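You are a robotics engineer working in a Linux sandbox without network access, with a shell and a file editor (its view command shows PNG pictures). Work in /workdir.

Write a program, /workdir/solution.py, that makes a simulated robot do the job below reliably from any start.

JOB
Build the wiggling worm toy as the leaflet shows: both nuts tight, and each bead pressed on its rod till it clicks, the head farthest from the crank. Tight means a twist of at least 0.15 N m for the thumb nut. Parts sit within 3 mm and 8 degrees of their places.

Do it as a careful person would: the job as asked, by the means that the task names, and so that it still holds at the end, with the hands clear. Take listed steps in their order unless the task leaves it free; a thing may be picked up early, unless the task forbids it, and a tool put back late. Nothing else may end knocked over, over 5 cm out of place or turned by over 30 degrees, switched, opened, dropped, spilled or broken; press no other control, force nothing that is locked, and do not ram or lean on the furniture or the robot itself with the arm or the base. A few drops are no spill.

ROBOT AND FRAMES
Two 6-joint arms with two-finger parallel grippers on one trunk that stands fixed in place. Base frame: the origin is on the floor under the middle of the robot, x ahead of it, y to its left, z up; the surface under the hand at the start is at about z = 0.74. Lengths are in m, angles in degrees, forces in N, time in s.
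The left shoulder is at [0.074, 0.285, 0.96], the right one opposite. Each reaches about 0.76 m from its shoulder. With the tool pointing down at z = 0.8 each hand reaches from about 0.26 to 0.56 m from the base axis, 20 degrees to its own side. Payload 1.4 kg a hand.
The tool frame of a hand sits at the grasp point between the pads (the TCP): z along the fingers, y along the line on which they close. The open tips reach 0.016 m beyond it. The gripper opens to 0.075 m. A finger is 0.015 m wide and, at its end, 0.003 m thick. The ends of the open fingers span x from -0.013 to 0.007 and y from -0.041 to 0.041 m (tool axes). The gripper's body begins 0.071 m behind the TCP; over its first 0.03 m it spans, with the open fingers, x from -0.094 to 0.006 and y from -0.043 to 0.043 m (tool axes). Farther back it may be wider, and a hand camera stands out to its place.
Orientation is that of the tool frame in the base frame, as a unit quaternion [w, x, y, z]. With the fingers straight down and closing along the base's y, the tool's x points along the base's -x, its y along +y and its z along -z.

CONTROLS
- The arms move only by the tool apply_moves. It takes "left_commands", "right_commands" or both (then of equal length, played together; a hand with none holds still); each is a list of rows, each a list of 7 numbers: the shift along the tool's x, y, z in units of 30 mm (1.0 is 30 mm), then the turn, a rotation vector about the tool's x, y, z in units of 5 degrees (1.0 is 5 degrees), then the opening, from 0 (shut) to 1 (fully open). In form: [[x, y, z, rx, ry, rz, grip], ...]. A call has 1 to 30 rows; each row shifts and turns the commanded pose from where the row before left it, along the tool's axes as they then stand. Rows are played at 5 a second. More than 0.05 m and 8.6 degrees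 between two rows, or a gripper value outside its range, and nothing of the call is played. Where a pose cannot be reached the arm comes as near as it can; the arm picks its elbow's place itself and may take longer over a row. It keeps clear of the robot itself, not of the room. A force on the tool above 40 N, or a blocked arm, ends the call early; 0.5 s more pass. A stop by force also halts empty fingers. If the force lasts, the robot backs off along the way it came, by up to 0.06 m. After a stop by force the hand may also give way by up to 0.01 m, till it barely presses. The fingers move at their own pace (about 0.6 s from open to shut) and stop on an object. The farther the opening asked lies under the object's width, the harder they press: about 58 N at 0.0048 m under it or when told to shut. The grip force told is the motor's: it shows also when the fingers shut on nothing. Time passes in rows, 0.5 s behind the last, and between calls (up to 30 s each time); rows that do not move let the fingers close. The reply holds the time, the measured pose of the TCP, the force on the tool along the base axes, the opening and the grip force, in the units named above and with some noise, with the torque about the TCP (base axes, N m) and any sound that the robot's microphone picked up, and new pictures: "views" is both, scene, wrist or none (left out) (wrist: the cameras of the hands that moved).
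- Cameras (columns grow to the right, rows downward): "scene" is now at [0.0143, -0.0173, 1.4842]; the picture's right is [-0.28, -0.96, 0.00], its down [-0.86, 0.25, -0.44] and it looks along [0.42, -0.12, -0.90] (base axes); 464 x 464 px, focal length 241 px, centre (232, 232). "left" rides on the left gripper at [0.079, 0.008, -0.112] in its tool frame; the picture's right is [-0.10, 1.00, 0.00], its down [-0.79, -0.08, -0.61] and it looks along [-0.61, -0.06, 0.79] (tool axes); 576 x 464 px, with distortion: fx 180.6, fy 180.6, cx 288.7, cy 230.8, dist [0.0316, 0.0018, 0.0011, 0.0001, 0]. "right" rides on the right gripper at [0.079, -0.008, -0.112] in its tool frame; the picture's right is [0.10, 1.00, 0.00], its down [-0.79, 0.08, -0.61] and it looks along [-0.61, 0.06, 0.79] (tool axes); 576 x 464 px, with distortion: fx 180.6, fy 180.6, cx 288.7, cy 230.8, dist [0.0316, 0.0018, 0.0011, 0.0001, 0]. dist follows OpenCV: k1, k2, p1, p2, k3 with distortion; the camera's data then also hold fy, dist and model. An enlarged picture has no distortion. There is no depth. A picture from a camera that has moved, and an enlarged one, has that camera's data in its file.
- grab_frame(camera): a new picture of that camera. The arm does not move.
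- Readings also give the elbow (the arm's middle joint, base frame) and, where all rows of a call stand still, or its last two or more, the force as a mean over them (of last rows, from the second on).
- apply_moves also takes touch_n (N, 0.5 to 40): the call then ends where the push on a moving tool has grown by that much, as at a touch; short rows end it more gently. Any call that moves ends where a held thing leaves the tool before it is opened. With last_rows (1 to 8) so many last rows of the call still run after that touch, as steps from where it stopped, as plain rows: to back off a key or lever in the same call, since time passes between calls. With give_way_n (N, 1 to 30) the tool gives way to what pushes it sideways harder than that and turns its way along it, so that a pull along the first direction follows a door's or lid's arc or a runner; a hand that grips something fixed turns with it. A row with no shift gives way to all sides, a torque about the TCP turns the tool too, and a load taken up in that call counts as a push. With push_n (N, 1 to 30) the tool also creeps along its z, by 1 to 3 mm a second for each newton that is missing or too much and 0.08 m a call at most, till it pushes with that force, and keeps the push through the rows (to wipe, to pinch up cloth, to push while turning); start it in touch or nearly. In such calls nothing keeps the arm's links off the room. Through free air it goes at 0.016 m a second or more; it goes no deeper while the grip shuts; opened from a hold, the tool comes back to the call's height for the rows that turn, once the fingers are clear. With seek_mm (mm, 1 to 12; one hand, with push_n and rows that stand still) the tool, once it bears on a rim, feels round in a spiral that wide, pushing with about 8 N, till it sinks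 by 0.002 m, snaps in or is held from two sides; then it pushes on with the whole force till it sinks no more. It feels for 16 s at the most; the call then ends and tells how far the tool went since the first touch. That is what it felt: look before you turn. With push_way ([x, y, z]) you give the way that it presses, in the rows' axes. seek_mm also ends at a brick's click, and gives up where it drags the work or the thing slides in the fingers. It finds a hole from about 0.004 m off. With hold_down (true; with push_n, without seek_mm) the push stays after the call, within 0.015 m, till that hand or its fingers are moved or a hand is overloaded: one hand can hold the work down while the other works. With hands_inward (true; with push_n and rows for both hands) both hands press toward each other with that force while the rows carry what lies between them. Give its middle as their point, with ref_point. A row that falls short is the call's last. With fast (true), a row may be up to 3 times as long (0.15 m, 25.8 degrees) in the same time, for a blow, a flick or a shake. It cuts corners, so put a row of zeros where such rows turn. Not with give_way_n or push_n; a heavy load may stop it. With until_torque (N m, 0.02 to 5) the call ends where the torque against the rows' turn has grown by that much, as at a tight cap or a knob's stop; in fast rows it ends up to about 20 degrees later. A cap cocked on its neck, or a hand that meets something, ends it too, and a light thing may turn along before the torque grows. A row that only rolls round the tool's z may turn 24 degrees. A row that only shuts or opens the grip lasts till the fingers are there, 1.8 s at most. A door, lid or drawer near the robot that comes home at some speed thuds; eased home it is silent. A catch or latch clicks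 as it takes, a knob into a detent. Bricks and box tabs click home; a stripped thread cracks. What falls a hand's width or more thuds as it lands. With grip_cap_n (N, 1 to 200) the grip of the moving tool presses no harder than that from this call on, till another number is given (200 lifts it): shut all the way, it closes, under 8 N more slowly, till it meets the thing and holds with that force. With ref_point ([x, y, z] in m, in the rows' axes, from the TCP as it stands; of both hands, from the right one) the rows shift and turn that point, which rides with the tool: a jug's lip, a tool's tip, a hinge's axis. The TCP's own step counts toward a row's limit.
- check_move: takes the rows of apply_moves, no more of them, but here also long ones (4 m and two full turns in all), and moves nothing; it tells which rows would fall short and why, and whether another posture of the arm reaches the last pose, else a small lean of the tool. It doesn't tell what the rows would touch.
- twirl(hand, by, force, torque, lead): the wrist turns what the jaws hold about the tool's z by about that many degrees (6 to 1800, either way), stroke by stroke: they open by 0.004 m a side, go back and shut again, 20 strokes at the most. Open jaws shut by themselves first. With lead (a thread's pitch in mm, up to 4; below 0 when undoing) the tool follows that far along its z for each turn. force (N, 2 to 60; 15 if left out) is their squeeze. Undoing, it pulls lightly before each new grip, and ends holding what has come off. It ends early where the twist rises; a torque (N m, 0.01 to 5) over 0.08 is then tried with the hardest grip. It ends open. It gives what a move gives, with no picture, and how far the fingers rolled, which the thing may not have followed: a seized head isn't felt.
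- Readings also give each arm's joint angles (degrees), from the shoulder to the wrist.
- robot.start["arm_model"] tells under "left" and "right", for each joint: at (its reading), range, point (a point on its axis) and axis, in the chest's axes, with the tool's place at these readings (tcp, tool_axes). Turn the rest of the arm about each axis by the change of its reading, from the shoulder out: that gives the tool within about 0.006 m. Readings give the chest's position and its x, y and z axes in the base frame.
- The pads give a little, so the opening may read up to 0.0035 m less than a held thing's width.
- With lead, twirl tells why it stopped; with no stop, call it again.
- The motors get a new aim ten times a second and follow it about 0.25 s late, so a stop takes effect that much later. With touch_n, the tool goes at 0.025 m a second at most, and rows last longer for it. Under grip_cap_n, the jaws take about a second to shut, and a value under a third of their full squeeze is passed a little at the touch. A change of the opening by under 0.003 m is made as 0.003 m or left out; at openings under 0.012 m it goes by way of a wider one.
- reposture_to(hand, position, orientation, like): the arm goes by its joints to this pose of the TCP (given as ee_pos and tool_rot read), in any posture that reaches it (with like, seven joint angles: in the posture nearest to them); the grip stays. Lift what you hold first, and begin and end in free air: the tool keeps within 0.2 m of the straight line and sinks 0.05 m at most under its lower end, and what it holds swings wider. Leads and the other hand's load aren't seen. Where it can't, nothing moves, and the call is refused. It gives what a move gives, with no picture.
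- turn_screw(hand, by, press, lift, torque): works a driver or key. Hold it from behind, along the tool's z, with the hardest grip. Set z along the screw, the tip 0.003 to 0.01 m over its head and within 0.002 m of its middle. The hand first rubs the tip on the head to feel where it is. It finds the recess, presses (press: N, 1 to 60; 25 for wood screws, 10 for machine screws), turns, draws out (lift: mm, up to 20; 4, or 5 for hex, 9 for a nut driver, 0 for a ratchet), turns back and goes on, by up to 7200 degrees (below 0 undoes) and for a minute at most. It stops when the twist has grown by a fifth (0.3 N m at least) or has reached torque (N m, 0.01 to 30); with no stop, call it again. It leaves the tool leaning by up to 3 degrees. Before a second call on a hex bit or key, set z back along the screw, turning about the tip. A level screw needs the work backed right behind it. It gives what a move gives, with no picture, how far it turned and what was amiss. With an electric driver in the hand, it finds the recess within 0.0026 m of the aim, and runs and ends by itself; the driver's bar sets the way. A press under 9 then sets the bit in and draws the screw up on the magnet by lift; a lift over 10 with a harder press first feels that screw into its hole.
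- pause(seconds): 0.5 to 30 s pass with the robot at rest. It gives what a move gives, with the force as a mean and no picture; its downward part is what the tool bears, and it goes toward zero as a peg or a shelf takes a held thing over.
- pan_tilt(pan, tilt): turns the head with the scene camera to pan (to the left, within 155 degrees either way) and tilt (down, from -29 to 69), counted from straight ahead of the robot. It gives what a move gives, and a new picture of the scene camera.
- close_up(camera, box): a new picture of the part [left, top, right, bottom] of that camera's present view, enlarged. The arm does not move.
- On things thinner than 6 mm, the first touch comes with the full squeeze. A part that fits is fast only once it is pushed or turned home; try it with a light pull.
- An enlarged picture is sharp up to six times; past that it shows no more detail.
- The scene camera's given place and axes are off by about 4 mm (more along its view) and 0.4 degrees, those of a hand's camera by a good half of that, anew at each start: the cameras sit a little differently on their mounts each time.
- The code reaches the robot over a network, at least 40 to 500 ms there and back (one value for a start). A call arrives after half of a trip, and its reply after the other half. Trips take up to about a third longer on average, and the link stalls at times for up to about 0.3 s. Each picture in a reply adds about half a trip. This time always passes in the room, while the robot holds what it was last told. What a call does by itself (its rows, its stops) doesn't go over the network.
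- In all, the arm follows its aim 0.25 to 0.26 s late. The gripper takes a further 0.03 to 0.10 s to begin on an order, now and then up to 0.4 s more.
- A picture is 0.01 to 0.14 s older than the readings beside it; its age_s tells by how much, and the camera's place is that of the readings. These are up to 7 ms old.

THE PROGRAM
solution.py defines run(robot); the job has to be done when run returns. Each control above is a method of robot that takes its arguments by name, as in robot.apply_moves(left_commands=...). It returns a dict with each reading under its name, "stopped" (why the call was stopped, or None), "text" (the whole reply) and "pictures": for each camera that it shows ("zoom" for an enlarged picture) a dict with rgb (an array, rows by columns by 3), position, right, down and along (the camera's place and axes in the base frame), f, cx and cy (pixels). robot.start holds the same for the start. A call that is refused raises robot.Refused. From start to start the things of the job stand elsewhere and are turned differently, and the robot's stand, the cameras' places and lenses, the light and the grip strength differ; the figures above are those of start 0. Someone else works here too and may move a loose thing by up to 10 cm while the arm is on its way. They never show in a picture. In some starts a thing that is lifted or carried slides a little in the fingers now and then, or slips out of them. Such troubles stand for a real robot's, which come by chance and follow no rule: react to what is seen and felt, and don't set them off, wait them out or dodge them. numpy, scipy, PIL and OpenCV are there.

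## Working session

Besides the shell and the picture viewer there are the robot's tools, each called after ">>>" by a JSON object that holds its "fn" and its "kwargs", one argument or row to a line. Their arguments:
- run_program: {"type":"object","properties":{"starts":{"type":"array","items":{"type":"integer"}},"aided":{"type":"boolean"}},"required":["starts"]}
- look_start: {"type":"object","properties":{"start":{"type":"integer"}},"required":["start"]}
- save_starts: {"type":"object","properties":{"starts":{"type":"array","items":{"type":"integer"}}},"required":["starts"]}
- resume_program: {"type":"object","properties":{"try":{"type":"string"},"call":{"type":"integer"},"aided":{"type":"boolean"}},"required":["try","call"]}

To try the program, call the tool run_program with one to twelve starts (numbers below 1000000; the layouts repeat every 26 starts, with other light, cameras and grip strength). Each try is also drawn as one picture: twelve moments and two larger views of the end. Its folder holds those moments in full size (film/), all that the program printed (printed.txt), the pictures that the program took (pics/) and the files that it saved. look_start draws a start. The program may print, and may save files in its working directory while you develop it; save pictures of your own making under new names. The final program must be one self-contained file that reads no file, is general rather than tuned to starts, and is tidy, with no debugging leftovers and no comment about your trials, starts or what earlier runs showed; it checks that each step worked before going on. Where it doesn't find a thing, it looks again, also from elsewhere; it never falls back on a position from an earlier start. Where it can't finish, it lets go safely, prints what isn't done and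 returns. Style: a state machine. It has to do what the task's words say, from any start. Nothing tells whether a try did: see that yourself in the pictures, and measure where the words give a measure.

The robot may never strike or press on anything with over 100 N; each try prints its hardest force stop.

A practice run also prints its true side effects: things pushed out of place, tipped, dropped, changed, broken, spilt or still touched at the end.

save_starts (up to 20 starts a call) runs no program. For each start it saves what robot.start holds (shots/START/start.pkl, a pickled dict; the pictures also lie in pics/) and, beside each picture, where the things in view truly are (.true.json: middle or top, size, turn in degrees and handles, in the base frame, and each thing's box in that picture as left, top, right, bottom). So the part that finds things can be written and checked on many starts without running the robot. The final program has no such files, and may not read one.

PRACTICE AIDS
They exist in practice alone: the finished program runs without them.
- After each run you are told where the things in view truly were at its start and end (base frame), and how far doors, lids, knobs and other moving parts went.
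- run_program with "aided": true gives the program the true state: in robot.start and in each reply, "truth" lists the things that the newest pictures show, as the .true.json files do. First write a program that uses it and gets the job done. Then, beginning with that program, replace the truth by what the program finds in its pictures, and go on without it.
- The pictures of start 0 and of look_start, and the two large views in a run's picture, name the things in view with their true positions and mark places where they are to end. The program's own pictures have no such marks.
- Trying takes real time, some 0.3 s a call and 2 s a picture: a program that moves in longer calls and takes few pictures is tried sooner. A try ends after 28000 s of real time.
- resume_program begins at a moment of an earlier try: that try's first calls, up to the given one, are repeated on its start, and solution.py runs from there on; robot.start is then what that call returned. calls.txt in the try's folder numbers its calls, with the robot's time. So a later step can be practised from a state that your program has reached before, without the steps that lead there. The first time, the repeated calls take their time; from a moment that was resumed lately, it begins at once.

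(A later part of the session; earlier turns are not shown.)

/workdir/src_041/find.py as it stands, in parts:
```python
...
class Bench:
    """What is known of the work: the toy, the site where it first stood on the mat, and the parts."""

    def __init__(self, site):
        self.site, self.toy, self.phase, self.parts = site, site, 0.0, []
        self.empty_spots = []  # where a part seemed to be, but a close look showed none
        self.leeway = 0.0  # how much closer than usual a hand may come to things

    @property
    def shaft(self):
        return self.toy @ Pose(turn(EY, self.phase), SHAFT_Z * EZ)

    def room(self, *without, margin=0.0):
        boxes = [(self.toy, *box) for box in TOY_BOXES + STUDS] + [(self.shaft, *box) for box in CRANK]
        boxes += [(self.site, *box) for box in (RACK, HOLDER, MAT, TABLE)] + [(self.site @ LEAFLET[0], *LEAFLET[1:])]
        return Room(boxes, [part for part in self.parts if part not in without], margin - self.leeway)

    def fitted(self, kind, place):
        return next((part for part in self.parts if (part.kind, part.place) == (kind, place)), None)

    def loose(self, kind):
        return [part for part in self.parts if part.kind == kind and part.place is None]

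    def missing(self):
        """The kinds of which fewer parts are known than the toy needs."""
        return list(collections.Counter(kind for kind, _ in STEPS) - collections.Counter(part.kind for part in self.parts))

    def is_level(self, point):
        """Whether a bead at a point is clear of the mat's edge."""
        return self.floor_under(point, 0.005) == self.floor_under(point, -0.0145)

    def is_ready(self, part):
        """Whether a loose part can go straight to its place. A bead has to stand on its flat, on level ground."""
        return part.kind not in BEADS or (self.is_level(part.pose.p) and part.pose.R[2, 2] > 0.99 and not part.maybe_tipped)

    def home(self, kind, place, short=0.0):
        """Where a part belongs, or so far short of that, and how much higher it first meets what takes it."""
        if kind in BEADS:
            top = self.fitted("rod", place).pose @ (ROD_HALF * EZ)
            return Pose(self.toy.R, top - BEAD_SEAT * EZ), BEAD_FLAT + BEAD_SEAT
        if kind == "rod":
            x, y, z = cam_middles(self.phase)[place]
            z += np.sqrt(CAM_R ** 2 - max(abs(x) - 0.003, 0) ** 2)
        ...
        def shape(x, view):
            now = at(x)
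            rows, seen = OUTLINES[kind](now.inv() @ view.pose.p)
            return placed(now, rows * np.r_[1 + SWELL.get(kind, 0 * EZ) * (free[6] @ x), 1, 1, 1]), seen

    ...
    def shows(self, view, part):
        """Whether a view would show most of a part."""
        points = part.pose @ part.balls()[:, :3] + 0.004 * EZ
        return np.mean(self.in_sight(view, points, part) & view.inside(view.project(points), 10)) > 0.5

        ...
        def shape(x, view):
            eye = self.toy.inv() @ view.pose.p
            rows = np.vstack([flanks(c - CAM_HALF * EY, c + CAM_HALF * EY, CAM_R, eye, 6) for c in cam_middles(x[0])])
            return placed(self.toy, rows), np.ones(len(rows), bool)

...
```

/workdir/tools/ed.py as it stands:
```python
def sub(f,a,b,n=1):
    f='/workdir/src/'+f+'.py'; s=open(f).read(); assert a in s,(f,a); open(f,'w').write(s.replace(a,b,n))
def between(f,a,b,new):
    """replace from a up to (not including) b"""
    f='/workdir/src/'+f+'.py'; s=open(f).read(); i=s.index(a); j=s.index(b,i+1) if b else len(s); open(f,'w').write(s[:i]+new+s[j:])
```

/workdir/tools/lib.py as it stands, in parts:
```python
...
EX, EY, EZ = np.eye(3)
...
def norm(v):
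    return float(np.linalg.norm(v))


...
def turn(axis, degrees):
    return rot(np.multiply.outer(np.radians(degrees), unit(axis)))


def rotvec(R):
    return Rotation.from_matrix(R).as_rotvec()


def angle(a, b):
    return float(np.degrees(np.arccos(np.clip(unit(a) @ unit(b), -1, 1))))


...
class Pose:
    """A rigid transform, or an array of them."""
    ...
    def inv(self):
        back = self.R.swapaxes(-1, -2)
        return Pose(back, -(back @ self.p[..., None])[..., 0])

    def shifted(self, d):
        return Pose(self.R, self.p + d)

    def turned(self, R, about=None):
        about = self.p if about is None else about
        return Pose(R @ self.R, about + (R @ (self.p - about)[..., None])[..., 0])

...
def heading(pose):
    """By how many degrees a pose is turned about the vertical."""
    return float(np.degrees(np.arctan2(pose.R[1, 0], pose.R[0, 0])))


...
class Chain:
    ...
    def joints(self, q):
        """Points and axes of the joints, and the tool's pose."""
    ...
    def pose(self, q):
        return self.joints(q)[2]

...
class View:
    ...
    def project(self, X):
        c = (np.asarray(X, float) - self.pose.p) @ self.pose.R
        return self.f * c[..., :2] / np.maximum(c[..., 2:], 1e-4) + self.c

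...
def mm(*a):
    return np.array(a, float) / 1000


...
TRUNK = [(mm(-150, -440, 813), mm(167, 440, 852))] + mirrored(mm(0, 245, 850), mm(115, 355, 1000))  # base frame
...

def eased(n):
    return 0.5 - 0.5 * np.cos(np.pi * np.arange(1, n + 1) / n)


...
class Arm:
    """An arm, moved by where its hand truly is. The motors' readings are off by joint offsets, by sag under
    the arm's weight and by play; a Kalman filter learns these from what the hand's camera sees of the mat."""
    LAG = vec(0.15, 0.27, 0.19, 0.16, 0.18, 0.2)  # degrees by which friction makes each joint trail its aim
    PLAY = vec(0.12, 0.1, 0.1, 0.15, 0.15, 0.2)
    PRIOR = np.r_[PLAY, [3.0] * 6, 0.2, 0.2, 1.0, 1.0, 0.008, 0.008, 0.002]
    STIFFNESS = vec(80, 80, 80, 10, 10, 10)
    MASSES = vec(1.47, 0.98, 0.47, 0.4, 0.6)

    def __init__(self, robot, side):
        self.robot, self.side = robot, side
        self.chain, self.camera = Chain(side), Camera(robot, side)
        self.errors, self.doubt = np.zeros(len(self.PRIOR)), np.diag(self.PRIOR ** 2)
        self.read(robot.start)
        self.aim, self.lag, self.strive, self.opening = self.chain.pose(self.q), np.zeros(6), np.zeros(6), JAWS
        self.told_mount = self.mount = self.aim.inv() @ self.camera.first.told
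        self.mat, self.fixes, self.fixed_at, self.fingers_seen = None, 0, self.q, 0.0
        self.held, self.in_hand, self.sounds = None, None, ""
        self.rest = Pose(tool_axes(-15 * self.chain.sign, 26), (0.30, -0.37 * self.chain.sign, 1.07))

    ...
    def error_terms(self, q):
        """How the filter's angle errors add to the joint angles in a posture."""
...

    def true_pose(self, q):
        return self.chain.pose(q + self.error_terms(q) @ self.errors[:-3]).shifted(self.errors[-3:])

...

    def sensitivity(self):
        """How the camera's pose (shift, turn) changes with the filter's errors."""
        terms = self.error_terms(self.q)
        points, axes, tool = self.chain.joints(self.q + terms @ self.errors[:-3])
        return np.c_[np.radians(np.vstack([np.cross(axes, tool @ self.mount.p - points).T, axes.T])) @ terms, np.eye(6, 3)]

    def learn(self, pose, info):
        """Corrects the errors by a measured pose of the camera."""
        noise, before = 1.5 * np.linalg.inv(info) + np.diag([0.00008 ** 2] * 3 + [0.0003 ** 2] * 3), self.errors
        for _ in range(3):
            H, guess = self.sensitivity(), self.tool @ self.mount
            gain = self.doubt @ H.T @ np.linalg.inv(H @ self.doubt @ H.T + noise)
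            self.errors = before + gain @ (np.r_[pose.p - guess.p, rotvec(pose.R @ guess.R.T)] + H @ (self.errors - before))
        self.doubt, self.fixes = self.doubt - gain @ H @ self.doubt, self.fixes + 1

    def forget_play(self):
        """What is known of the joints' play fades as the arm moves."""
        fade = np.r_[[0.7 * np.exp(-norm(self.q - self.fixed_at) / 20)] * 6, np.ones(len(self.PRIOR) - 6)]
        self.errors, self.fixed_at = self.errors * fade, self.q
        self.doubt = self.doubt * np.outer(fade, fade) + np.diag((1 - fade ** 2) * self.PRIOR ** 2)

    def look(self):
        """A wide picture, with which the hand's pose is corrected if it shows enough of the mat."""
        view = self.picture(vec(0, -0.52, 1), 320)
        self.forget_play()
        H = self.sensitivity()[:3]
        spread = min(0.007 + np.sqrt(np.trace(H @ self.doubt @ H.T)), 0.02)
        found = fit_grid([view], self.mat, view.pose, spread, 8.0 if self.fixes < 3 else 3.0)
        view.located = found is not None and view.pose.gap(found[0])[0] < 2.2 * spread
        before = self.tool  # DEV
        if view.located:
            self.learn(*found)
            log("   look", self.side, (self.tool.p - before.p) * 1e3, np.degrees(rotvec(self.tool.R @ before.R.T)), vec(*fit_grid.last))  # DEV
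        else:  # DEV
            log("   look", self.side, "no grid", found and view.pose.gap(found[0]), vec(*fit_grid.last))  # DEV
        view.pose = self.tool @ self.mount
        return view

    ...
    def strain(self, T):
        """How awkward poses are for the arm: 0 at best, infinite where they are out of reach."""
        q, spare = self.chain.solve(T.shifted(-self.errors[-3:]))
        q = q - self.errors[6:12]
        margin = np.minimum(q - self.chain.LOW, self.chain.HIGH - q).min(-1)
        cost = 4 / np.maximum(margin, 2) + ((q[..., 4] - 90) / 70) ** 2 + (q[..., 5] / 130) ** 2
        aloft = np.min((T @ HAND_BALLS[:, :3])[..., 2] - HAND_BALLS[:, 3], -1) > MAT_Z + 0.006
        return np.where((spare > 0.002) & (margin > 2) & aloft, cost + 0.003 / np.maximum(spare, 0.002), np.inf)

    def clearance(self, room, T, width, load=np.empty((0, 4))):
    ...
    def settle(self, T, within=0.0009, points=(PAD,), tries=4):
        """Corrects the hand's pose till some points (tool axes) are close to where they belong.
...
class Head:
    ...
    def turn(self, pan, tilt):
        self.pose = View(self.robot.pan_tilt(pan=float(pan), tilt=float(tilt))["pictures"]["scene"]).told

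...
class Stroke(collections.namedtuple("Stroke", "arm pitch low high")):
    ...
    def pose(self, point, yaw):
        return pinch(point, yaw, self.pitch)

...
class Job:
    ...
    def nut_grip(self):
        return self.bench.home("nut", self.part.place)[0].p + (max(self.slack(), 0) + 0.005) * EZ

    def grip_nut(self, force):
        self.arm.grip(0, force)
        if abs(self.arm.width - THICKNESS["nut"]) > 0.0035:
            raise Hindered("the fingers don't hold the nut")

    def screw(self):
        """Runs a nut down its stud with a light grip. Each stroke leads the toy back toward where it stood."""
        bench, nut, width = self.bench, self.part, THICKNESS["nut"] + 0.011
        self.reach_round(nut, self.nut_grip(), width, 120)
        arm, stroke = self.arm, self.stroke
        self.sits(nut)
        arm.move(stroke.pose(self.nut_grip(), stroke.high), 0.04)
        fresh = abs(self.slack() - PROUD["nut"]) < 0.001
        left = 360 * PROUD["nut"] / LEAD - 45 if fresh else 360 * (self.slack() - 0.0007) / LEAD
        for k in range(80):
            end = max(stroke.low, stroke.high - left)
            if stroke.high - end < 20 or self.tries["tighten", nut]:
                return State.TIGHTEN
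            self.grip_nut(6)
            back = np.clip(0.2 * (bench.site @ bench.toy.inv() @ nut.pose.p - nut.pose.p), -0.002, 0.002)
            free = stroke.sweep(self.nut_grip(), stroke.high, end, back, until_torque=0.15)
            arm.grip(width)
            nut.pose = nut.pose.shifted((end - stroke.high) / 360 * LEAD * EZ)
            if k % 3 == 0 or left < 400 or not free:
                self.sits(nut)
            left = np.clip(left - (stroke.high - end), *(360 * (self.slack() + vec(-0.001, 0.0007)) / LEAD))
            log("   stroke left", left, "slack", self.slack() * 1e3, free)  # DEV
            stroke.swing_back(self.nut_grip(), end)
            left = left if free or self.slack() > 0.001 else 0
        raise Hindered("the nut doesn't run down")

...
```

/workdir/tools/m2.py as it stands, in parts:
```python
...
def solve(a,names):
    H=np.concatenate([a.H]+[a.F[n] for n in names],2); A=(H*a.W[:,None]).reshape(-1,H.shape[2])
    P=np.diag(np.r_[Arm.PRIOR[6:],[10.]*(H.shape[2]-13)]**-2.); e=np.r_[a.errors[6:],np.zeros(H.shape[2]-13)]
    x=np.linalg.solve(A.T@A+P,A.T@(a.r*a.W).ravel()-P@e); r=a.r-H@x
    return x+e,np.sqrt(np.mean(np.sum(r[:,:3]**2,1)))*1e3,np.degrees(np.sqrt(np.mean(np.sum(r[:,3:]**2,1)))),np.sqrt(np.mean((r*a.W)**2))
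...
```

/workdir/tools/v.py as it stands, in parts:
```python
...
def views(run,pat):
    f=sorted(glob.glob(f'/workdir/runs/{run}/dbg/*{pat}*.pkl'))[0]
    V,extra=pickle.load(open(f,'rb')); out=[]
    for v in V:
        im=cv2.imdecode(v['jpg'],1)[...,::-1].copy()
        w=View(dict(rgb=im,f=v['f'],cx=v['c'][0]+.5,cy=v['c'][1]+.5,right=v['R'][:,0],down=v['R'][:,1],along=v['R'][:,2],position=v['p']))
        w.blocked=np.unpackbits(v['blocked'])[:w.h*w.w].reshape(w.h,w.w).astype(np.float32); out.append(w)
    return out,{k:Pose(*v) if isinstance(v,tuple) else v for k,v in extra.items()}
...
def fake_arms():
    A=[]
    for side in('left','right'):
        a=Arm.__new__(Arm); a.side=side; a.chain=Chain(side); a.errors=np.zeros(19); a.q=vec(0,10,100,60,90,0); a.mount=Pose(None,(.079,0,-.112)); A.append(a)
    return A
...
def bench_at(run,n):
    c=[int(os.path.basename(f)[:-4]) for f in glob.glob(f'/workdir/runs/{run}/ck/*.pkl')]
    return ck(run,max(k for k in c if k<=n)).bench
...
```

```bash
cd /workdir; grep -n "errors\|\.doubt\|PRIOR" src/{plan,job,find,view,fit,kit,bead}.py; cat src/plan.py | sed -n 1,200p; cat tools/ed.py; cat tools/t_plan.py | head -30
```

```text
# ---------------------------------------------------------------- choosing a grip
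Grips = collections.namedtuple("Grips", "tools in_hand width costs")
Plan = collections.namedtuple("Plan", "arm tool in_hand width goal is_home cost")
ROUND = [turn(EZ, a) for a in range(0, 360, 15)]
LIFT = 0.032
STRADDLE, CRADLE = 0.02, mm(0.75, 0, 25.8)  # opening of fingertips that press on a bead, and its middle in the tool's axes
STAND_OFF = {"card": 0.012, "bar": 0.012, "nut": 0.012, "rod": 0.012, **{kind: 0.022 for kind in BEADS}}


def holds(part):
    """Where a part may be pinched, in its own axes: thickness, and a list of (point, closing line, cost)."""
    up = part.pose.R[2]
    if part.kind == "card":
        return 0.003, [(vec(0, k * TOOTH, 0.026), s * EX, 0.4 * abs(k)) for k in range(-3, 4) for s in (1, -1)]
    if part.kind == "bar":
        way = EX if abs(up[2]) > abs(up[0]) else EZ
        return 2 * BAR_HALF @ way, [(0.015 * k * EY, s * way, 0.5 * abs(k)) for k in range(-2, 3) for s in (1, -1)]
    if part.kind == "nut":
        return 0.025, [(0 * EZ, R[:, 0], 0.0) for R in ROUND[1::2]]
    if part.kind == "rod" and abs(up[2]) > 0.9:
        return 2 * ROD_R, [(0.025 * np.sign(up[2]) * EZ, R[:, 0], 0.0) for R in ROUND]
    if part.kind == "rod":
        return 2 * ROD_R, [(z * EZ, s * unit(np.cross(up, EZ)), 0.0) for z in mm(20, -20) for s in (1, -1)]
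    ways = [(part.pose.R.T @ R @ turn(EY, lean)[:, 0], abs(lean) / 15) for R in ROUND for lean in (0, 10, -10, 20, -20)]
    return 2 * BEAD_R, [(0 * EZ, way, cost + abs(way[2])) for way, cost in ways if abs(way[2]) < 0.65]


def leaned(part, point, lean):
    """The pose that a part takes between pads that lean, the point at which they then hold it, and the cost.
    Leaned beyond its play the card has to ride up in its holder, and is pinched low and near its end for that."""
    beyond, slant = max(abs(lean) - CARD_PLAY, 0), angle(part.pose.R[:, 0], EZ) - 90 if part.kind == "card" else 0
    pose = Pose().turned(turn(EY, lean - slant), mm(0, 0, 5)).shifted(beyond * mm(-0.55 * np.sign(lean), 0, 0.55))
    cost = (abs(lean) - 0.6 * beyond) / 5 + min(beyond, 5) * (1.2 - 12 * abs(point[1]))
    return part.pose @ pose, point - beyond * mm(0, 0, 0.9), cost


def grips(bench, part):
    """All poses of a hand that take a part; the fingertips stay just off the mat."""
    width, places = holds(part)
    pitches = np.arange(-32, 70, 2 if part.kind == "nut" else 6)
    pitched = stacked(Pose(turn(EY, -pitch)) @ Pose(None, -PAD) for pitch in pitches)
    leans = {"card": range(-22, 23, 2), "bar": (0, 6, -6)}.get(part.kind, (0,))
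    level, gripped, costs = [], [], []
    for (upright, way, cost), lean in itertools.product(places, leans):
        pose, point, lean_cost = leaned(part, upright, lean)
        y = pose.R @ way
        if abs(y[2]) < 0.6:
            level.append(Pose(hanging(y), pose @ point))
            gripped.append(pose)
            costs.append(cost + lean_cost)
    i, k = np.indices((len(level), len(pitches))).reshape(2, -1)
    tools = stacked(level)[i] @ pitched[k]
    tips = tools @ [(x, s * (width / 2 + 0.005), z) for x, _, z in FINGER_FACE for s in (1, -1)]
    rise = np.max(bench.floor_under(tips, -0.003) - tips[..., 2] + 0.0015, 1, initial=0)
    tools, keep = tools.shifted(np.outer(rise, EZ)), rise < 0.0065
    costs = np.array(costs)[i] + ((pitches[k] - 22) / 35) ** 2
    for R in part.bad_grips:
        costs += 2 * np.exp(-4 * np.sum((tools.R - R) ** 2, (1, 2)))
    return Grips(tools[keep], (tools.inv() @ stacked(gripped)[i])[keep], width, costs[keep])


def easiest(arm, room, tools, costs, width, rise, to_beat=np.inf):
    """Cost and index of the easiest of many poses of a hand, each of which has a cost of its own."""
    bounds, best = costs + (arm.strain(tools) + arm.strain(backed(tools, rise))) / 2, (to_beat, None)
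    order = np.argsort(bounds)
    for first in range(0, len(order), 300):
        some = order[first:first + 300]
        if bounds[some[0]] >= best[0]:
            break
        totals = costs[some] + arm.effort(room, tools[some], width, rise)
        if totals.min() < best[0]:
            best = totals.min(), some[np.argmin(totals)]
    return best


def last_bit(kind, in_hand):
    """How far short of its seat a part is let go. A card that is held low slides the rest of the way down its slots."""
    return np.clip(0.025 - (in_hand.inv() @ PAD)[..., 2], 0, 0.0125) * (kind == "card")


def best_way_home(arm, room, bench, part, place, options, to_beat=np.inf):
    """The easiest pair of a grip and a pose in which a part is right at its place, or None."""
    home, entry = bench.home(part.kind, place)
    spins = ROUND[:1] if part.kind in ("card", "bar") else ROUND
    if part.kind in ("nut", "rod", "bar") and part.pose.R[2, 2] < 0.6:
        spins = spins + [R @ DOWN for R in spins]
    goals = home @ stacked(map(Pose, spins))
    i, k = np.nonzero(np.isfinite(options.costs[:, None] + np.zeros(len(spins))))
    tools = (goals[k] @ options.in_hand.inv()[i]).shifted(np.outer(last_bit(part.kind, options.in_hand)[i], EZ))
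    costs = options.costs[i] + (tools.R[:, 2, 1] / 0.25) ** 2 + 10 * np.maximum(tools.R[:, 2, 2] + 0.45, 0)
    cost, n = easiest(arm, room, tools, costs, options.width + 0.003, entry + STAND_OFF[part.kind], to_beat)
    if n is None:
        return None
    return Plan(arm, options.tools[i[n]], options.in_hand[i[n]], options.width, goals[k[n]], True, cost)


def arm_grips(arm, room, bench, part, options):
    """The grips with what they cost an arm, which has to get to them and to see the part before it takes it."""
    costs = options.costs + arm.effort(room, options.tools, options.width + 0.012, LIFT)
    live = np.isfinite(costs)
    eyes = backed(options.tools[live], LIFT) @ arm.mount.p
    costs[live] += 4 * bench.hidden_share(part.pose @ BULK[part.kind][0], eyes, part)
    return options._replace(costs=costs)


def best_plan(arms, bench, part, place, *gone):
    """The easiest way to take a part and bring it to its place, or None."""
    room, options, best = bench.room(part, *gone), grips(bench, part), None
    for arm in arms:
        to_beat = best.cost if best else np.inf
        taking = arm_grips(arm, room, bench, part, options)
        best = best_way_home(arm, room, bench, part, place, taking, to_beat) or best
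    return best


def pinch(point, yaw, pitch, pad=PAD):
    """Pose of a hand whose pads are at a point."""
    return Pose(tool_axes(yaw, pitch), point) @ Pose(None, -pad)


class Stroke(collections.namedtuple("Stroke", "arm pitch low high")):
    """The yaws between which an arm can turn something about the vertical."""

    def pose(self, point, yaw):
        return pinch(point, yaw, self.pitch)

    def sweep(self, point, start, end, shift=0 * EZ, **options):
        """Turns the hand about a point from one yaw to another, and shifts it on the way."""
        parts = np.linspace(0, 1, int(abs(end - start) / 8.1) + 2)[1:]
        poses = self.pose(point, start + parts * (end - start)).shifted(np.outer(parts, shift))
        return self.arm.follow(self.arm.angles(poses), free=False, **options)

    def swing_back(self, point, start):
        """Brings open fingers back to the upper end, lifted so that their tips catch on nothing."""
        lifted = self.pose(point + 0.004 * EZ, np.linspace(start, self.high, int((self.high - start) / 8.1) + 2))
        self.arm.follow(self.arm.angles(stacked([*lifted, self.pose(point, self.high)])))


def best_stroke(arms, room, point, width, span):
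    """How to turn something at a point about the vertical, by a span (degrees) at a time if there is room."""
    yaws, best = np.arange(-270, 271, 10), (np.inf, None)
    for arm, pitch in itertools.product(arms, range(4, 65, 6)):
        efforts = arm.effort(room, pinch(point, yaws, pitch), width, LIFT)
        for n in range(2, int(span / 10) + 3):
            worst = np.lib.stride_tricks.sliding_window_view(efforts, n + 1).max(1)
            cost, i = worst.min() + ((pitch - 22) / 35) ** 2 + max(span - 10 * n, 0) / 15, np.argmin(worst)
            if cost < best[0]:
                best = cost, Stroke(arm, pitch, yaws[i], yaws[i + n])
    return best[1]


def best_pose(arms, room, tools, costs, width, rise):
    """The arm and the pose, out of many with their costs, that is easiest to get to; or two Nones."""
    best = (np.inf, None, None)
    for arm in arms:
        swings = np.linalg.norm(tools.R - arm.tool.R, axis=(1, 2))
        way = 3 * np.linalg.norm(tools.p - arm.tool.p, axis=1) + 0.4 * swings
        cost, n = easiest(arm, room, tools, costs + way, width, rise, best[0])
        best = best if n is None else (cost, arm, tools[n])
    return best[1:]


def all_round(point, best_pitch, pad=PAD):
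    """Poses of a hand from all sides of a point, and costs for their being steeper or flatter than is best."""
    yaws, pitches = combinations(range(0, 360, 15), range(-14, 65, 6))
    return pinch(point, yaws, pitches, pad), ((pitches - best_pitch) / 25) ** 2


def presses(point):
    """Poses of a hand whose fingertips' ends lie level on a bead at a point, like two rails, and their costs."""
    yaws, pitches, leans = combinations(range(0, 360, 15), (-3, 0, 3, 6), range(-32, 33, 4))
    return Pose(tool_axes(yaws, pitches, leans), point) @ Pose(None, -CRADLE), (pitches / 4) ** 2 + (leans / 18) ** 2


def bead_grips(point):
    """Poses of a hand that pinches a bead at a point from above, and their costs."""
    yaws, pitches, leans = combinations(range(0, 360, 10), range(10, 47, 6), range(-30, 31, 6))
    return Pose(tool_axes(yaws, pitches, leans), point) @ Pose(None, -PAD), ((pitches - 26) / 20) ** 2 + (leans / 18) ** 2


def free_spots(bench, part):
    """Free spots of the mat for a round part's middle."""
    spots = bench.site @ stacked(Pose(None, mm(x, y, 0)) for x in range(-155, 86, 60) for y in range(-290, 161, 50))
    berth = np.vstack([np.c_[ring(0.012 * EZ, EZ, r, 12)[:, :3], [0.01] * 12] for r in (0.012, 0.032)])
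    free = bench.room(part).clearance(moved_balls(spots, berth)) > 0.001
    return spots.p[free] + (NUT_HALF if part.kind == "nut" else BEAD_FLAT) * EZ


def nearest_rest(arm, bench, R):
    """The easiest pose in which to lay a held round part on a free spot, tilted as R is; or None."""
    goals = stacked(Pose(spin @ R, point) for point in free_spots(bench, arm.held) for spin in ROUND)
    tool = best_pose([arm], bench.room(arm.held), goals @ arm.in_hand.inv(), 0.0, arm.width + 0.012, LIFT)[1]
    return tool and tool @ arm.in_hand


def best_rest(arms, bench, part, place):
    """The easiest way to move a round part to a spot from where it is handy for its place, or None.
    A bead that can't be stood up in one go is left on its side, where the hand has room to tip it further."""
def sub(f,a,b,n=1):
    f='/workdir/src/'+f+'.py'; s=open(f).read(); assert a in s,(f,a); open(f,'w').write(s.replace(a,b,n))
def between(f,a,b,new):
    """replace from a up to (not including) b"""
    f='/workdir/src/'+f+'.py'; s=open(f).read(); i=s.index(a); j=s.index(b,i+1) if b else len(s); open(f,'w').write(s[:i]+new+s[j:])
from v import *
# plans for all parts of all layouts, from the benches of earlier runs
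done=set(); A=fake_arms()
for run in sorted(glob.glob('/workdir/runs/02[578]_start*'),reverse=True):
    run=os.path.basename(run); L=int(run[9:])%26
    if L in done or not glob.glob(f'/workdir/runs/{run}/dbg/*survey*'): continue
    V,e=views(run,'survey'); b=Bench(e['toy']); lib.log=lambda *a:0; b.update(V,NAMES)
    for f in sorted(glob.glob(f'/workdir/runs/{run}/dbg/00[0-6]*_s[we][ea]*.pkl')):
        if b.missing(): b.update(views(run,os.path.basename(f)[:-4])[0],b.missing())
    done.add(L); out=[]
    for kind,place in STEPS:
        for p in b.loose(kind): p.maybe_tipped=False
        P={p:best_plan(A,b,p,place) for p in b.loose(kind) if b.is_ready(p)}; tag=''
        if not any(P.values()) and kind in ROUND_KINDS: P={p:best_rest(A,b,p,place) for p in b.loose(kind)}; tag='R'
        if any(P.values()):
            p,pl=min((x for x in P.items() if x[1]),key=lambda x:x[1].cost); b.parts.remove(p)
            if tag or pl.cost>4: out.append(f'{kind[:2]}{place}{tag}:{pl.cost:.0f}')
        else:
            out.append(f'{kind[:2]}{place}:NONE{[tuple((b.site.inv()@p.pose.p*1e3).round()) for p in b.loose(kind)]}'); b.parts=[p for p in b.parts if p not in b.loose(kind)[:1]]
        new=Part(kind,b.home(kind,place)[0],place); b.parts.append(new)
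        if kind in BEADS and best_pose(A,b.room(new),*presses(new.pose.p),STRADDLE,0.02)[0] is None: out.append('NOPRESS')
        if kind=='nut' and best_stroke(A,b.room(new),new.pose.p+.003*EZ,.036,120) is None: out.append('NOSTROKE')
    print(L,' '.join(out),end=' | ',flush=True)
print(sorted(set(range(26))-done))
```

```bash
cd /workdir/tools; cat > e1.py <<'E'
from ed import *
sub('arm','''    the arm's weight and by play; a Kalman filter learns these from what the hand's camera sees of the mat."""''',
'''    the arm's weight, by play and by how the arm stands; a Kalman filter learns these from what the hand's camera
    sees of the mat. What they leave unexplained is kept as a stray shift for each pose that it has looked from."""''')
sub('arm','''    PRIOR = np.r_[PLAY, [3.0] * 6, 0.2, 0.2, 1.0, 1.0, 0.008, 0.008, 0.002]
''','''    # The errors' likely sizes: stray shift; play, offset and sag of the joints; tilt and shift of the arm's base.
    PRIOR = np.r_[mm(1.5, 1.5, 1), PLAY, [3.0] * 6, 0.2, 0.2, 1.0, 1.0, 1.0, mm(10, 6, 2)]
''')
sub('arm','''        self.errors, self.doubt = np.zeros(len(self.PRIOR)), np.diag(self.PRIOR ** 2)
''','''        self.errors, self.doubt = np.zeros(len(self.PRIOR)), np.diag(self.PRIOR ** 2)
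        self.marks = np.empty((0, 15))  # rows of a pose's features and the stray shift there
''')
between('arm','    def true_pose(self, q):','    @property\n    def tool','''    @property
    def stand(self):
        return Pose().turned(turn(EY, self.errors[-4]), self.chain.base).shifted(self.errors[-3:])

    def nearness(self, T):
        return (np.sum((features(T)[..., None, :] - self.marks[:, :12]) ** 2, -1) + 1e-9) ** -2

    def stray(self, T):
        weights = self.nearness(T)
        return weights @ self.marks[:, 12:] / (weights.sum(-1, keepdims=True) + 1)

    def true_pose(self, q):
        T = self.stand @ self.chain.pose(q + self.error_terms(q) @ self.errors[3:-4])
        return T.shifted(self.stray(T.shifted(self.stray(T))))

    def angles(self, T):
        """The readings at which the hand truly has a pose."""
        q = true = self.chain.solve(self.stand.inv() @ T.shifted(-self.stray(T)))[0]
        for _ in range(2):
            q = true - self.error_terms(q) @ self.errors[3:-4]
        return q

    def shift_base(self, shift):
        self.errors[9] += self.chain.sign * heading(shift)
        self.errors[-3:] = shift @ (self.chain.base + self.errors[-3:]) - self.chain.base

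''')
sub('arm','''def eased(n):''','''def features(T):
    """Numbers for poses that differ by 1 where these are 0.1 m or 50 degrees apart."""
    return np.concatenate([10 * T.p, 0.8 * T.R.reshape(*T.p.shape[:-1], 9)], -1)


def eased(n):''')
between('arm','    def sensitivity(self):','    def look(self):','''    def sensitivity(self):
        """How the camera's pose (shift, turn) changes with the filter's errors."""
        terms = self.error_terms(self.q)
        points, axes, tool = self.chain.joints(self.q + terms @ self.errors[3:-4])
        points, axes = np.vstack([points, self.chain.base]), np.vstack([axes, EY])
        turns = np.radians(np.vstack([np.cross(axes, tool @ self.mount.p - points).T, axes.T]))
        return np.c_[np.eye(6, 3), turns[:, :6] @ terms, turns[:, 6], np.eye(6, 3)]

    def learn(self, pose, info):
        """Corrects the errors by a measured pose of the camera."""
        noise, before = 1.5 * np.linalg.inv(info) + np.diag([0.00008 ** 2] * 3 + [0.0003 ** 2] * 3), self.errors
        tool = pose @ self.mount.inv()
        before[:3] = self.stray(tool)
        self.marks = np.vstack([self.marks[self.nearness(tool) < 16], np.r_[features(tool), before[:3]]])
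        for _ in range(3):
            H, guess = self.sensitivity(), self.tool @ self.mount
            gain = self.doubt @ H.T @ np.linalg.inv(H @ self.doubt @ H.T + noise)
            self.errors = before + gain @ (np.r_[pose.p - guess.p, rotvec(pose.R @ guess.R.T)] + H @ (self.errors - before))
            self.marks[-1, 12:] = self.errors[:3]
        self.doubt, self.fixes = self.doubt - gain @ H @ self.doubt, self.fixes + 1

    def forget_play(self):
        """What is known of the stray shift and of the joints' play fades as the arm moves."""
        fade = np.r_[[0.7 * np.exp(-norm(self.q - self.fixed_at) / 20)] * 9, np.ones(len(self.PRIOR) - 9)]
        self.errors, self.fixed_at = self.errors * fade, self.q
        self.doubt = self.doubt * np.outer(fade, fade) + np.diag((1 - fade ** 2) * self.PRIOR ** 2)

''')
between('arm','        """How awkward poses are for the arm','        aloft =','''        """How awkward poses are for the arm: 0 at best, infinite where they are out of reach.
        An arm whose base seems to stand far ahead strays much as it nears its full stretch."""
        q, spare = self.chain.solve(self.stand.inv() @ T)
        q = q - self.errors[9:15]
        margin = np.minimum(q - self.chain.LOW, self.chain.HIGH - q).min(-1)
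        cost = 4 / np.maximum(margin, 2) + ((q[..., 4] - 90) / 70) ** 2 + (q[..., 5] / 130) ** 2
        cost += np.minimum(max(self.errors[-3] - 0.006, 0) / np.maximum(spare, 0.002), 1.7) ** 2
''')
sub('job','''            self.grip_nut(6)
            back = np.clip(0.2 * (bench.site @ bench.toy.inv() @ nut.pose.p - nut.pose.p), -0.002, 0.002)''','''            back = np.clip(0.2 * (bench.site @ bench.toy.inv() @ nut.pose.p - nut.pose.p), -0.003, 0.003)
            watchful = k % 3 == 0 or norm(back) > 0.001
            if watchful:
                arm.look()
                arm.settle(stroke.pose(self.nut_grip(), stroke.high), 0.0018, tries=2)
            self.grip_nut(6)''')
sub('job',"if k % 3 == 0 or left < 400 or not free:","if watchful or left < 400 or not free:")
E
python3 e1.py; sed -i 's/a.errors=np.zeros(19);/a.errors=np.zeros(23); a.marks=np.empty((0,15));/' v.py; cd ..; grep -n "CHOOSE\|SEARCH\|missing\|TROUBLE" runs/041_start208/log.txt | tail -24 | cut -c1-120; sed -n '/^class Bench/,/def floor_under/p' src/find.py; grep -n "leeway" src/*.py
```

```text
64:[112 153] CHOOSE [('bar', 0)]
95:[144 194] CHOOSE [('bar', 0)]
96:[144 194] CHOOSE [('nut', 0)]
125:[177 235] CHOOSE [('nut', 0)]
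215:[317 521] CHOOSE [('nut', 1)]
216:[317 521] SEARCH 
231:[355 583]    missing ['nut']
232:[355 583] CHOOSE [('nut', 1)]
233:[355 583] SEARCH 
248:[392 641]    missing ['nut']
249:[392 641] CHOOSE [('nut', 1)]
250:[392 641] SEARCH 
265:[429 699]    missing ['nut']
266:[429 699] CHOOSE [('nut', 1)]
267:[429 699] SEARCH 
282:[466 757]    missing ['nut']
283:[466 757] CHOOSE [('nut', 1)]
284:[466 757] SEARCH 
299:[503 816]    missing ['nut']
300:[503 816] CHOOSE [('nut', 1)]
301:[503 816] SEARCH 
316:[540 874]    missing ['nut']
317:[540 874] CHOOSE [('nut', 1)]
318:[540 874] SEARCH 
class Bench:
    """What is known of the work: the toy, the site where it first stood on the mat, and the parts."""

    def __init__(self, site):
        self.site, self.toy, self.phase, self.parts = site, site, 0.0, []
        self.empty_spots = []  # where a part seemed to be, but a close look showed none
        self.leeway = 0.0  # how much closer than usual a hand may come to things

    @property
    def shaft(self):
        return self.toy @ Pose(turn(EY, self.phase), SHAFT_Z * EZ)

    def room(self, *without, margin=0.0):
        boxes = [(self.toy, *box) for box in TOY_BOXES + STUDS] + [(self.shaft, *box) for box in CRANK]
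        boxes += [(self.site, *box) for box in (RACK, HOLDER, MAT, TABLE)] + [(self.site @ LEAFLET[0], *LEAFLET[1:])]
        return Room(boxes, [part for part in self.parts if part not in without], margin - self.leeway)

    def fitted(self, kind, place):
        return next((part for part in self.parts if (part.kind, part.place) == (kind, place)), None)

    def loose(self, kind):
        return [part for part in self.parts if part.kind == kind and part.place is None]

    def missing(self):
        """The kinds of which fewer parts are known than the toy needs."""
        return list(collections.Counter(kind for kind, _ in STEPS) - collections.Counter(part.kind for part in self.parts))

    def is_level(self, point):
        """Whether a bead at a point is clear of the mat's edge."""
        return self.floor_under(point, 0.005) == self.floor_under(point, -0.0145)

    def is_ready(self, part):
        """Whether a loose part can go straight to its place. A bead has to stand on its flat, on level ground."""
        return part.kind not in BEADS or (self.is_level(part.pose.p) and part.pose.R[2, 2] > 0.99 and not part.maybe_tipped)

    def home(self, kind, place, short=0.0):
        """Where a part belongs, or so far short of that, and how much higher it first meets what takes it."""
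        if kind in BEADS:
            top = self.fitted("rod", place).pose @ (ROD_HALF * EZ)
            return Pose(self.toy.R, top - BEAD_SEAT * EZ), BEAD_FLAT + BEAD_SEAT
        if kind == "rod":
            x, y, z = cam_middles(self.phase)[place]
            z += np.sqrt(CAM_R ** 2 - max(abs(x) - 0.003, 0) ** 2)
            point, entry = vec(0, y, z + ROD_HALF), BAR_TOP - z
        elif kind == "nut":
            point, entry = vec(0, STUD_Y[place], BAR_TOP + NUT_HALF), STUD_TOP - BAR_TOP
        elif kind == "bar":
            point, entry = (BAR_TOP - BAR_HALF[2]) * EZ, STUD_TOP - POSTS[0][1][2]
        else:
            point, entry = CARD_HOME, SLOTS[0][1][2] - CARD_HOME[2]
        return self.toy @ Pose(None, point + short * EZ), entry - short

    def is_home(self, part, proud=0.0):
        """Whether a fitted part is at its place, or stands at most so far proud of it. A bead sways with its rod."""
        off = self.home(part.kind, part.place)[0].inv() @ part.pose
        log("   placed", part.kind, part.place, off.p * 1e3, angle(off.R[:, 2], EZ))  # DEV
        aside = 0.008 if part.kind in BEADS else 0.0035
        return norm(off.p[:2]) < aside and -0.0035 < off.p[2] < proud + 0.0035 and angle(off.R[:, 2], EZ) < 8

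    def floor_under(self, point, inset=0.0):
src/dev.py:128:        _LOG["calls"], Bench.leeway = RESUME[1], 0.0
src/find.py:67:        self.leeway = 0.0  # how much closer than usual a hand may come to things
src/find.py:76:        return Room(boxes, [part for part in self.parts if part not in without], margin - self.leeway)
src/job.py:124:        self.bench.leeway = 0.0
src/job.py:312:            bench.leeway += 0.0007
```

```bash
cd /workdir; sed -n 1,32p runs/041_start208/log.txt | cut -c1-130; sed -n 216,231p runs/041_start208/log.txt | cut -c1-110; ls runs/041_start208/dbg | grep -E "sweep|search" | head -24 | tr '\n' ' '; sed -n '/def floor_under/,/def track_toy/p' src/find.py
```

```text
[0 0] SURVEY 
[10 9]    find card [0.94]
[10 9]    find rod [0.65 0.91 0.81 0.83 0.83 0.94 0.89 0.9 ]
[10 9] site [355.99 -66.88 749.  ] -0.548 0.832 ['nut', 'grey']
[10 9] CALIBRATE 
[15 22] fingers left [-5.31  0.11  3.64] 0.618
[16 22]    look left [ 0.06 15.58 -6.11] [ 4.34  4.36 -1.4 ] [1596.      1.      0.15  538.   1058.  ]
[18 26]    look left [-2.34  4.23 -2.06] [-0.04  0.48 -0.61] [1506.     1.     0.2  580.   926. ]
[20 30]    look left [-0.53 -1.46  7.52] [-0.11 -0.92 -0.31] [1414.      0.99    0.22  724.    675.  ]
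[26 42] fingers right [-2.01 -1.21 -0.83] 0.517
[27 42]    look right [-6.81  0.18  3.9 ] [ 1.28 -2.37 -1.3 ] [2343.      1.      0.08  889.   1454.  ]
[32 48] fingers right [-2.   -1.22 -0.87] 0.419
[33 48]    look right [-2.78  3.24 -2.4 ] [-0.72  0.05 -0.07] [1104.      1.      0.09  422.    682.  ]
[38 56] fingers right [-2.01 -1.2  -0.8 ] 0.438
[39 56]    look right [-0.48  0.69  0.51] [-0.44 -0.24  0.11] [1116.      1.      0.08  677.    439.  ]
[39 56] SEARCH 
[41 62]    toy frame [ 0.01 -0.03] -0.009 0.848 375
[52 69]    look right [-0.08  1.79  0.76] [ 0.53 -0.16 -0.15] [1193.      1.      0.07  502.    691.  ]
[54 71]    look right [ 0.22  0.49 -0.1 ] [ 0.17 -0.02 -0.08] [1170.      1.      0.07  495.    675.  ]
[56 75]    look right [ 0.9   2.42 -0.62] [ 0.56 -0.11  0.18] [1128.      1.      0.08  519.    609.  ]
[58 78]    look right [-0.36  0.36 -0.65] [ 0.3   0.06 -0.13] [1021.      1.      0.11  390.    631.  ]
[60 82]    look right [-0.95 -0.3   0.54] [ 0.11  0.08 -0.17] [944.     1.     0.14 440.   504.  ]
[62 85]    look right [ 0.1  -0.15  0.36] [ 0.17  0.02 -0.08] [1944.      1.      0.09  879.   1064.  ]
[64 88]    look right [ 0.34 -0.74 -0.24] [-0.07 -0.01 -0.1 ] [1682.      1.      0.08  806.    873.  ]
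[66 92]    look right [ 1.73 -0.97 -1.96] [-0.36 -0.02 -0.13] [1333.      1.      0.15  681.    650.  ]
[67 98]    RISE 24 -1000.0
[71 105]    look left [2.7  0.9  3.71] [-0.8  -0.55  0.26] [1120.      1.      0.15  491.    629.  ]
[73 108]    look left [ 2.79 -1.05  0.07] [-0.26 -0.74  0.45] [754.     1.     0.12 302.   452.  ]
[75 113]    look left [-0.98  2.43 -2.03] [0.75 0.07 0.1 ] [1211.      1.      0.18  569.    642.  ]
[77 116]    look left [ 0.23  1.37 -5.55] [ 0.95 -0.12 -0.09] [970.     1.     0.06 499.   471.  ]
[77 116]    missing []
[77 116] CHOOSE [('card', 0)]
[317 521] SEARCH 
[319 529]    toy bar [-0.13 -0.01] 0.002 0.868 264
[330 537]    look right [0.98 0.66 0.4 ] [ 0.32 -0.22 -0.06] [1656.      1.      0.09  733.    923.  ]
[332 539]    look right [0.29 0.05 0.05] [ 0.13 -0.06 -0.05] [1627.      1.      0.09  721.    906.  ]
[334 543]    look right [ 1.41  1.93 -0.29] [ 0.48 -0.26  0.17] [1096.      1.      0.08  456.    640.  ]
[336 546]    look right [ 0.14  0.67 -0.14] [ 0.29 -0.07 -0.12] [1048.      1.      0.11  407.    641.  ]
[338 550]    look right [-0.6  -0.18  0.51] [ 0.12  0.03 -0.13] [946.     1.     0.15 444.   502.  ]
[340 553]    look right [ 0.43 -0.13  0.61] [ 0.18 -0.08 -0.05] [2173.      1.      0.09  976.   1197.  ]
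[342 556]    look right [ 0.43 -1.17  0.08] [-0.14 -0.04 -0.13] [2046.      1.      0.08  986.   1060.  ]
[344 560]    look right [ 1.39 -1.13 -1.62] [-0.37 -0.12 -0.16] [1480.      1.      0.15  742.    738.  ]
[345 565]    RISE 24 -1000.0
[349 572]    look left [ 2.12 -1.06  2.96] [-0.69 -0.56  0.24] [1197.      1.      0.16  539.    658.  ]
[351 576]    look left [ 1.53 -1.1  -0.2 ] [-0.13 -0.32  0.51] [1050.      1.      0.14  436.    614.  ]
[353 580]    look left [-0.71  1.91 -1.78] [0.63 0.22 0.26] [2126.      1.      0.13  866.   1260.  ]
[355 583]    look left [ 0.37  2.03 -4.36] [0.79 0.09 0.11] [1896.      1.      0.05  943.    953.  ]
[355 583]    missing ['nut']
0049_search.pkl 0052_sweep.pkl 0054_sweep.pkl 0056_sweep.pkl 0058_sweep.pkl 0060_sweep.pkl 0062_sweep.pkl 0064_sweep.pkl 0066_sweep.pkl 0071_sweep.pkl 0073_sweep.pkl 0075_sweep.pkl 0077_sweep.pkl 0327_search.pkl 0330_sweep.pkl 0332_sweep.pkl 0334_sweep.pkl 0336_sweep.pkl 0338_sweep.pkl 0340_sweep.pkl 0342_sweep.pkl 0344_sweep.pkl 0349_sweep.pkl 0351_sweep.pkl     def floor_under(self, point, inset=0.0):
        """Height of the mat or the table under a point."""
        p = (self.site.inv() @ point)[..., :2]
        return np.where(np.all((p > MAT[0][:2] + inset) & (p < MAT[1][:2] - inset), -1), MAT_Z, TABLE_Z)

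    def screens(self, parts, toy=None, boxes=TOY_BOXES):
        """The large things that can hide something: pairs of a pose and boxes."""
        return [(toy or self.toy, boxes), (self.shaft, CRANK), (self.site, [RACK, HOLDER, MAT]),
                (self.site @ LEAFLET[0], [LEAFLET[1:]]), (Pose(), TRUNK[:1]),
                *((part.pose, [SCREENS[part.kind]]) for part in parts if part.kind in SCREENS)]

    def hidden_share(self, point, eyes, own=None):
        """What share of a small patch round a point is hidden from each of many eyes."""
        screens = [(pose.inv(), pose.inv() @ eyes, boxes) for pose, boxes in self.screens(set(self.parts) - {own})]
        return np.mean([np.any([behind(places, back @ corner, boxes) for back, places, boxes in screens], 0)
                        for corner in ring(point + 0.004 * EZ, EZ, 0.013, 4)[:, :3]], 0)

    def in_sight(self, view, points, own=None, boxes=TOY_BOXES):
        """Which points neither the kit nor the robot hide in a view. They may belong to a part of their own."""
        others = [part for part in self.parts
                  if not (own and part.kind == own.kind and (part.kind in SCREENS or part.pose.gap(own.pose)[0] < 0.02))]
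        screens = self.screens(others, own.pose if own and own.kind == "frame" else None, boxes)
        seen = view.sample(view.project(points), view.blocked) < 0.5
        for pose, solids in screens:
            back = pose.inv()
            seen &= ~behind(back @ points, back @ view.pose.p, solids)
        for part in others:
            if part.kind in BEADS and (own or part.place is not None):
                seen &= ~behind_ball(points, view.pose.p, part.pose.p, BEAD_R)
        return seen

    def fit(self, views, kind, pose, reaches, shift=0.004, tilt=4.0, axes=np.eye(3), pivot=None):
        """Pose of a part near a guess, which is good to shift (m) and tilt (degrees) along each of the axes."""
        sigma = np.r_[np.broadcast_to(shift, 3), np.radians(np.broadcast_to(tilt, 3)) * (kind not in BEADS), kind in SWELL]
        free = np.eye(7)[:, sigma > 0]

        def at(x):
            return pose.turned(rot(axes @ free[3:6] @ x), pivot).shifted(axes @ free[:3] @ x)

        def shape(x, view):
            now = at(x)
            rows, seen = OUTLINES[kind](now.inv() @ view.pose.p)
            return placed(now, rows * np.r_[1 + SWELL.get(kind, 0 * EZ) * (free[6] @ x), 1, 1, 1]), seen

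        def sight(x, view, points):
            return self.in_sight(view, points, Part(kind, at(x)))

        def colour(view):
            return COLOURS[kind](view) | (kind in BEADS and COLOURS["grey"](view) | (view.val < 0.14))

        fit = Fit(views, shape, np.zeros(free.shape[1]), sigma @ free, reaches, colour if kind in COLOURS else None, sight)
        fit.pose = at(fit.x)
        return fit

    def shows(self, view, part):
        """Whether a view would show most of a part."""
        points = part.pose @ part.balls()[:, :3] + 0.004 * EZ
        return np.mean(self.in_sight(view, points, part) & view.inside(view.project(points), 10)) > 0.5

    def seek(self, views, kind, pose, shift, tilt, axes=np.eye(3), pivot=None):
        """Likely poses of a part that may be off a guess by as much as shift (m) and tilt (degrees)."""
        def at(x):
            return pose.turned(rot(x[:, 3:] @ axes.T), pivot).shifted(x[:, :3] @ axes.T)

        outlines, masks = [], [COLOURS.get(kind, COLOURS["bar"])(view) for view in views]
        for view in views:
            rows, seen = OUTLINES[kind](pose.inv() @ view.pose.p)
            rows = rows[seen & self.in_sight(view, pose @ rows[:, :3], Part(kind, pose))]
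            outlines.append(rows[::1 + len(rows) // 200])
        return at(likeliest(views, outlines, masks, at, np.r_[shift, np.radians(tilt)], max(shift) / 12))

    def move_toy(self, pose):
        shift, self.toy = pose @ self.toy.inv(), pose
        for part in self.parts:
            if part.place is not None:
                part.pose = shift @ part.pose

    def track_toy(self, views):
```

```bash
cd /workdir; python3 tools/build.py lib; cd tools; cat > t15.py <<'E'
from v import *
run='041_start208'; b=bench_at(run,317); nut=b.loose('nut')[0]; print(nut.pose.p, b.site.inv()@nut.pose.p, angle(nut.pose.R[:,2],EZ)); print(TRUNK)
ims=[]
for n in (52,54,56,58,330,332,334,336):
    v=views(run,f'{n:04d}_sweep')[0][0]; im=v.rgb.copy(); u=v.project(nut.pose.p); cv2.circle(im,tuple(np.clip(u,-999,999).astype(int).tolist()),30,(255,255,0),2); ims.append(im); print(n,u,b.shows(v,nut),v.pose.p)
cv2.imwrite('/workdir/v/a.png',cv2.resize(np.vstack([np.hstack(ims[:4]),np.hstack(ims[4:])])[...,::-1],None,fx=.7,fy=.7))
E
python3 t15.py; sed -n '/    def update/,$p' ../src/find.py
```

```text
2710 lines
[ 0.18 -0.26  0.76] [-0.18 -0.19  0.01] 1.691324306827629
[(array([-0.15, -0.44,  0.81]), array([0.17, 0.44, 0.85])), (array([0.  , 0.24, 0.85]), array([0.12, 0.35, 1.  ])), (array([ 0.  , -0.35,  0.85]), array([ 0.12, -0.24,  1.  ]))]
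52 [358.89 210.85] False [ 0.14 -0.31  1.03]
54 [364.85 211.52] False [ 0.14 -0.31  1.03]
56 [657.29 137.54] False [ 0.13 -0.49  1.02]
58 [ 2291.9 -2679.9] False [ 0.33 -0.49  1.01]
330 [362.25 207.89] False [ 0.14 -0.31  1.03]
332 [363.94 210.15] False [ 0.14 -0.31  1.03]
334 [657.24 135.2 ] False [ 0.13 -0.49  1.02]
336 [ 2164.37 -2449.6 ] False [ 0.33 -0.49  1.01]
    def update(self, views, kinds, near=None, radius=0.0):
        """Adds the loose parts that the views show and that aren't known yet."""
        for kind in kinds:
            for fit in self.find(views, kind, near, radius):
                if all(norm(p - fit.pose.p) > 0.015 for p in [part.pose.p for part in self.parts] + self.empty_spots):
                    self.parts.append(Part(kind, fit.pose))

    def confirm(self, views, part):
        """Corrects a part's pose by the views. Tells whether they show it where it was thought to be."""
        loose, pivot, guesses = part.place is None, None, [part.pose]
        shift, tilt = mm(4, 4, 1) if loose else mm(2, 2, 2), (3, 3, 2)
        if part.kind == "nut":
            tilt = (3, 3, 15) if loose else (0, 0, 10)
        elif part.kind in BEADS and loose:
            shift = mm(4, 4, 0 if self.is_level(part.pose.p) else 5)
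        elif part.kind == "rod" and part.pose.R[2, 2] > 0.9:
            shift, tilt, pivot = mm(1, 1, 0.3), (0.3, 0.3, 0), part.pose @ mm(0, 0, -30)
            if not loose:
                shift, tilt, pivot = mm(0.4, 0.4, 0.3), (3, 3, 0), self.toy @ vec(0, ROD_Y[part.place], BAR_TOP - BAR_HALF[2])
                guesses = [self.home("rod", part.place)[0].turned(turn(axis, 2), pivot) for axis in (EX, EY, -EX, -EY)]
        fit = max((self.fit(views, part.kind, guess, reaches, shift, tilt, pivot=pivot)
                   for guess in guesses for reaches in (FINE, WIDE)), key=lambda f: f.share)
        log("   seen", part.kind, (fit.pose.p - part.pose.p) * 1e3, np.degrees(rotvec(fit.pose.R @ part.pose.R.T)), fit.share, fit.count, "sw", fit.x[-1])  # DEV
        dbg(("loose_" if loose else "fitted_") + part.kind, views, fit, pose=fit.pose, toy=self.toy)  # DEV
        if fit.share < 0.42:
            return False
        part.pose = fit.pose
        return True
```

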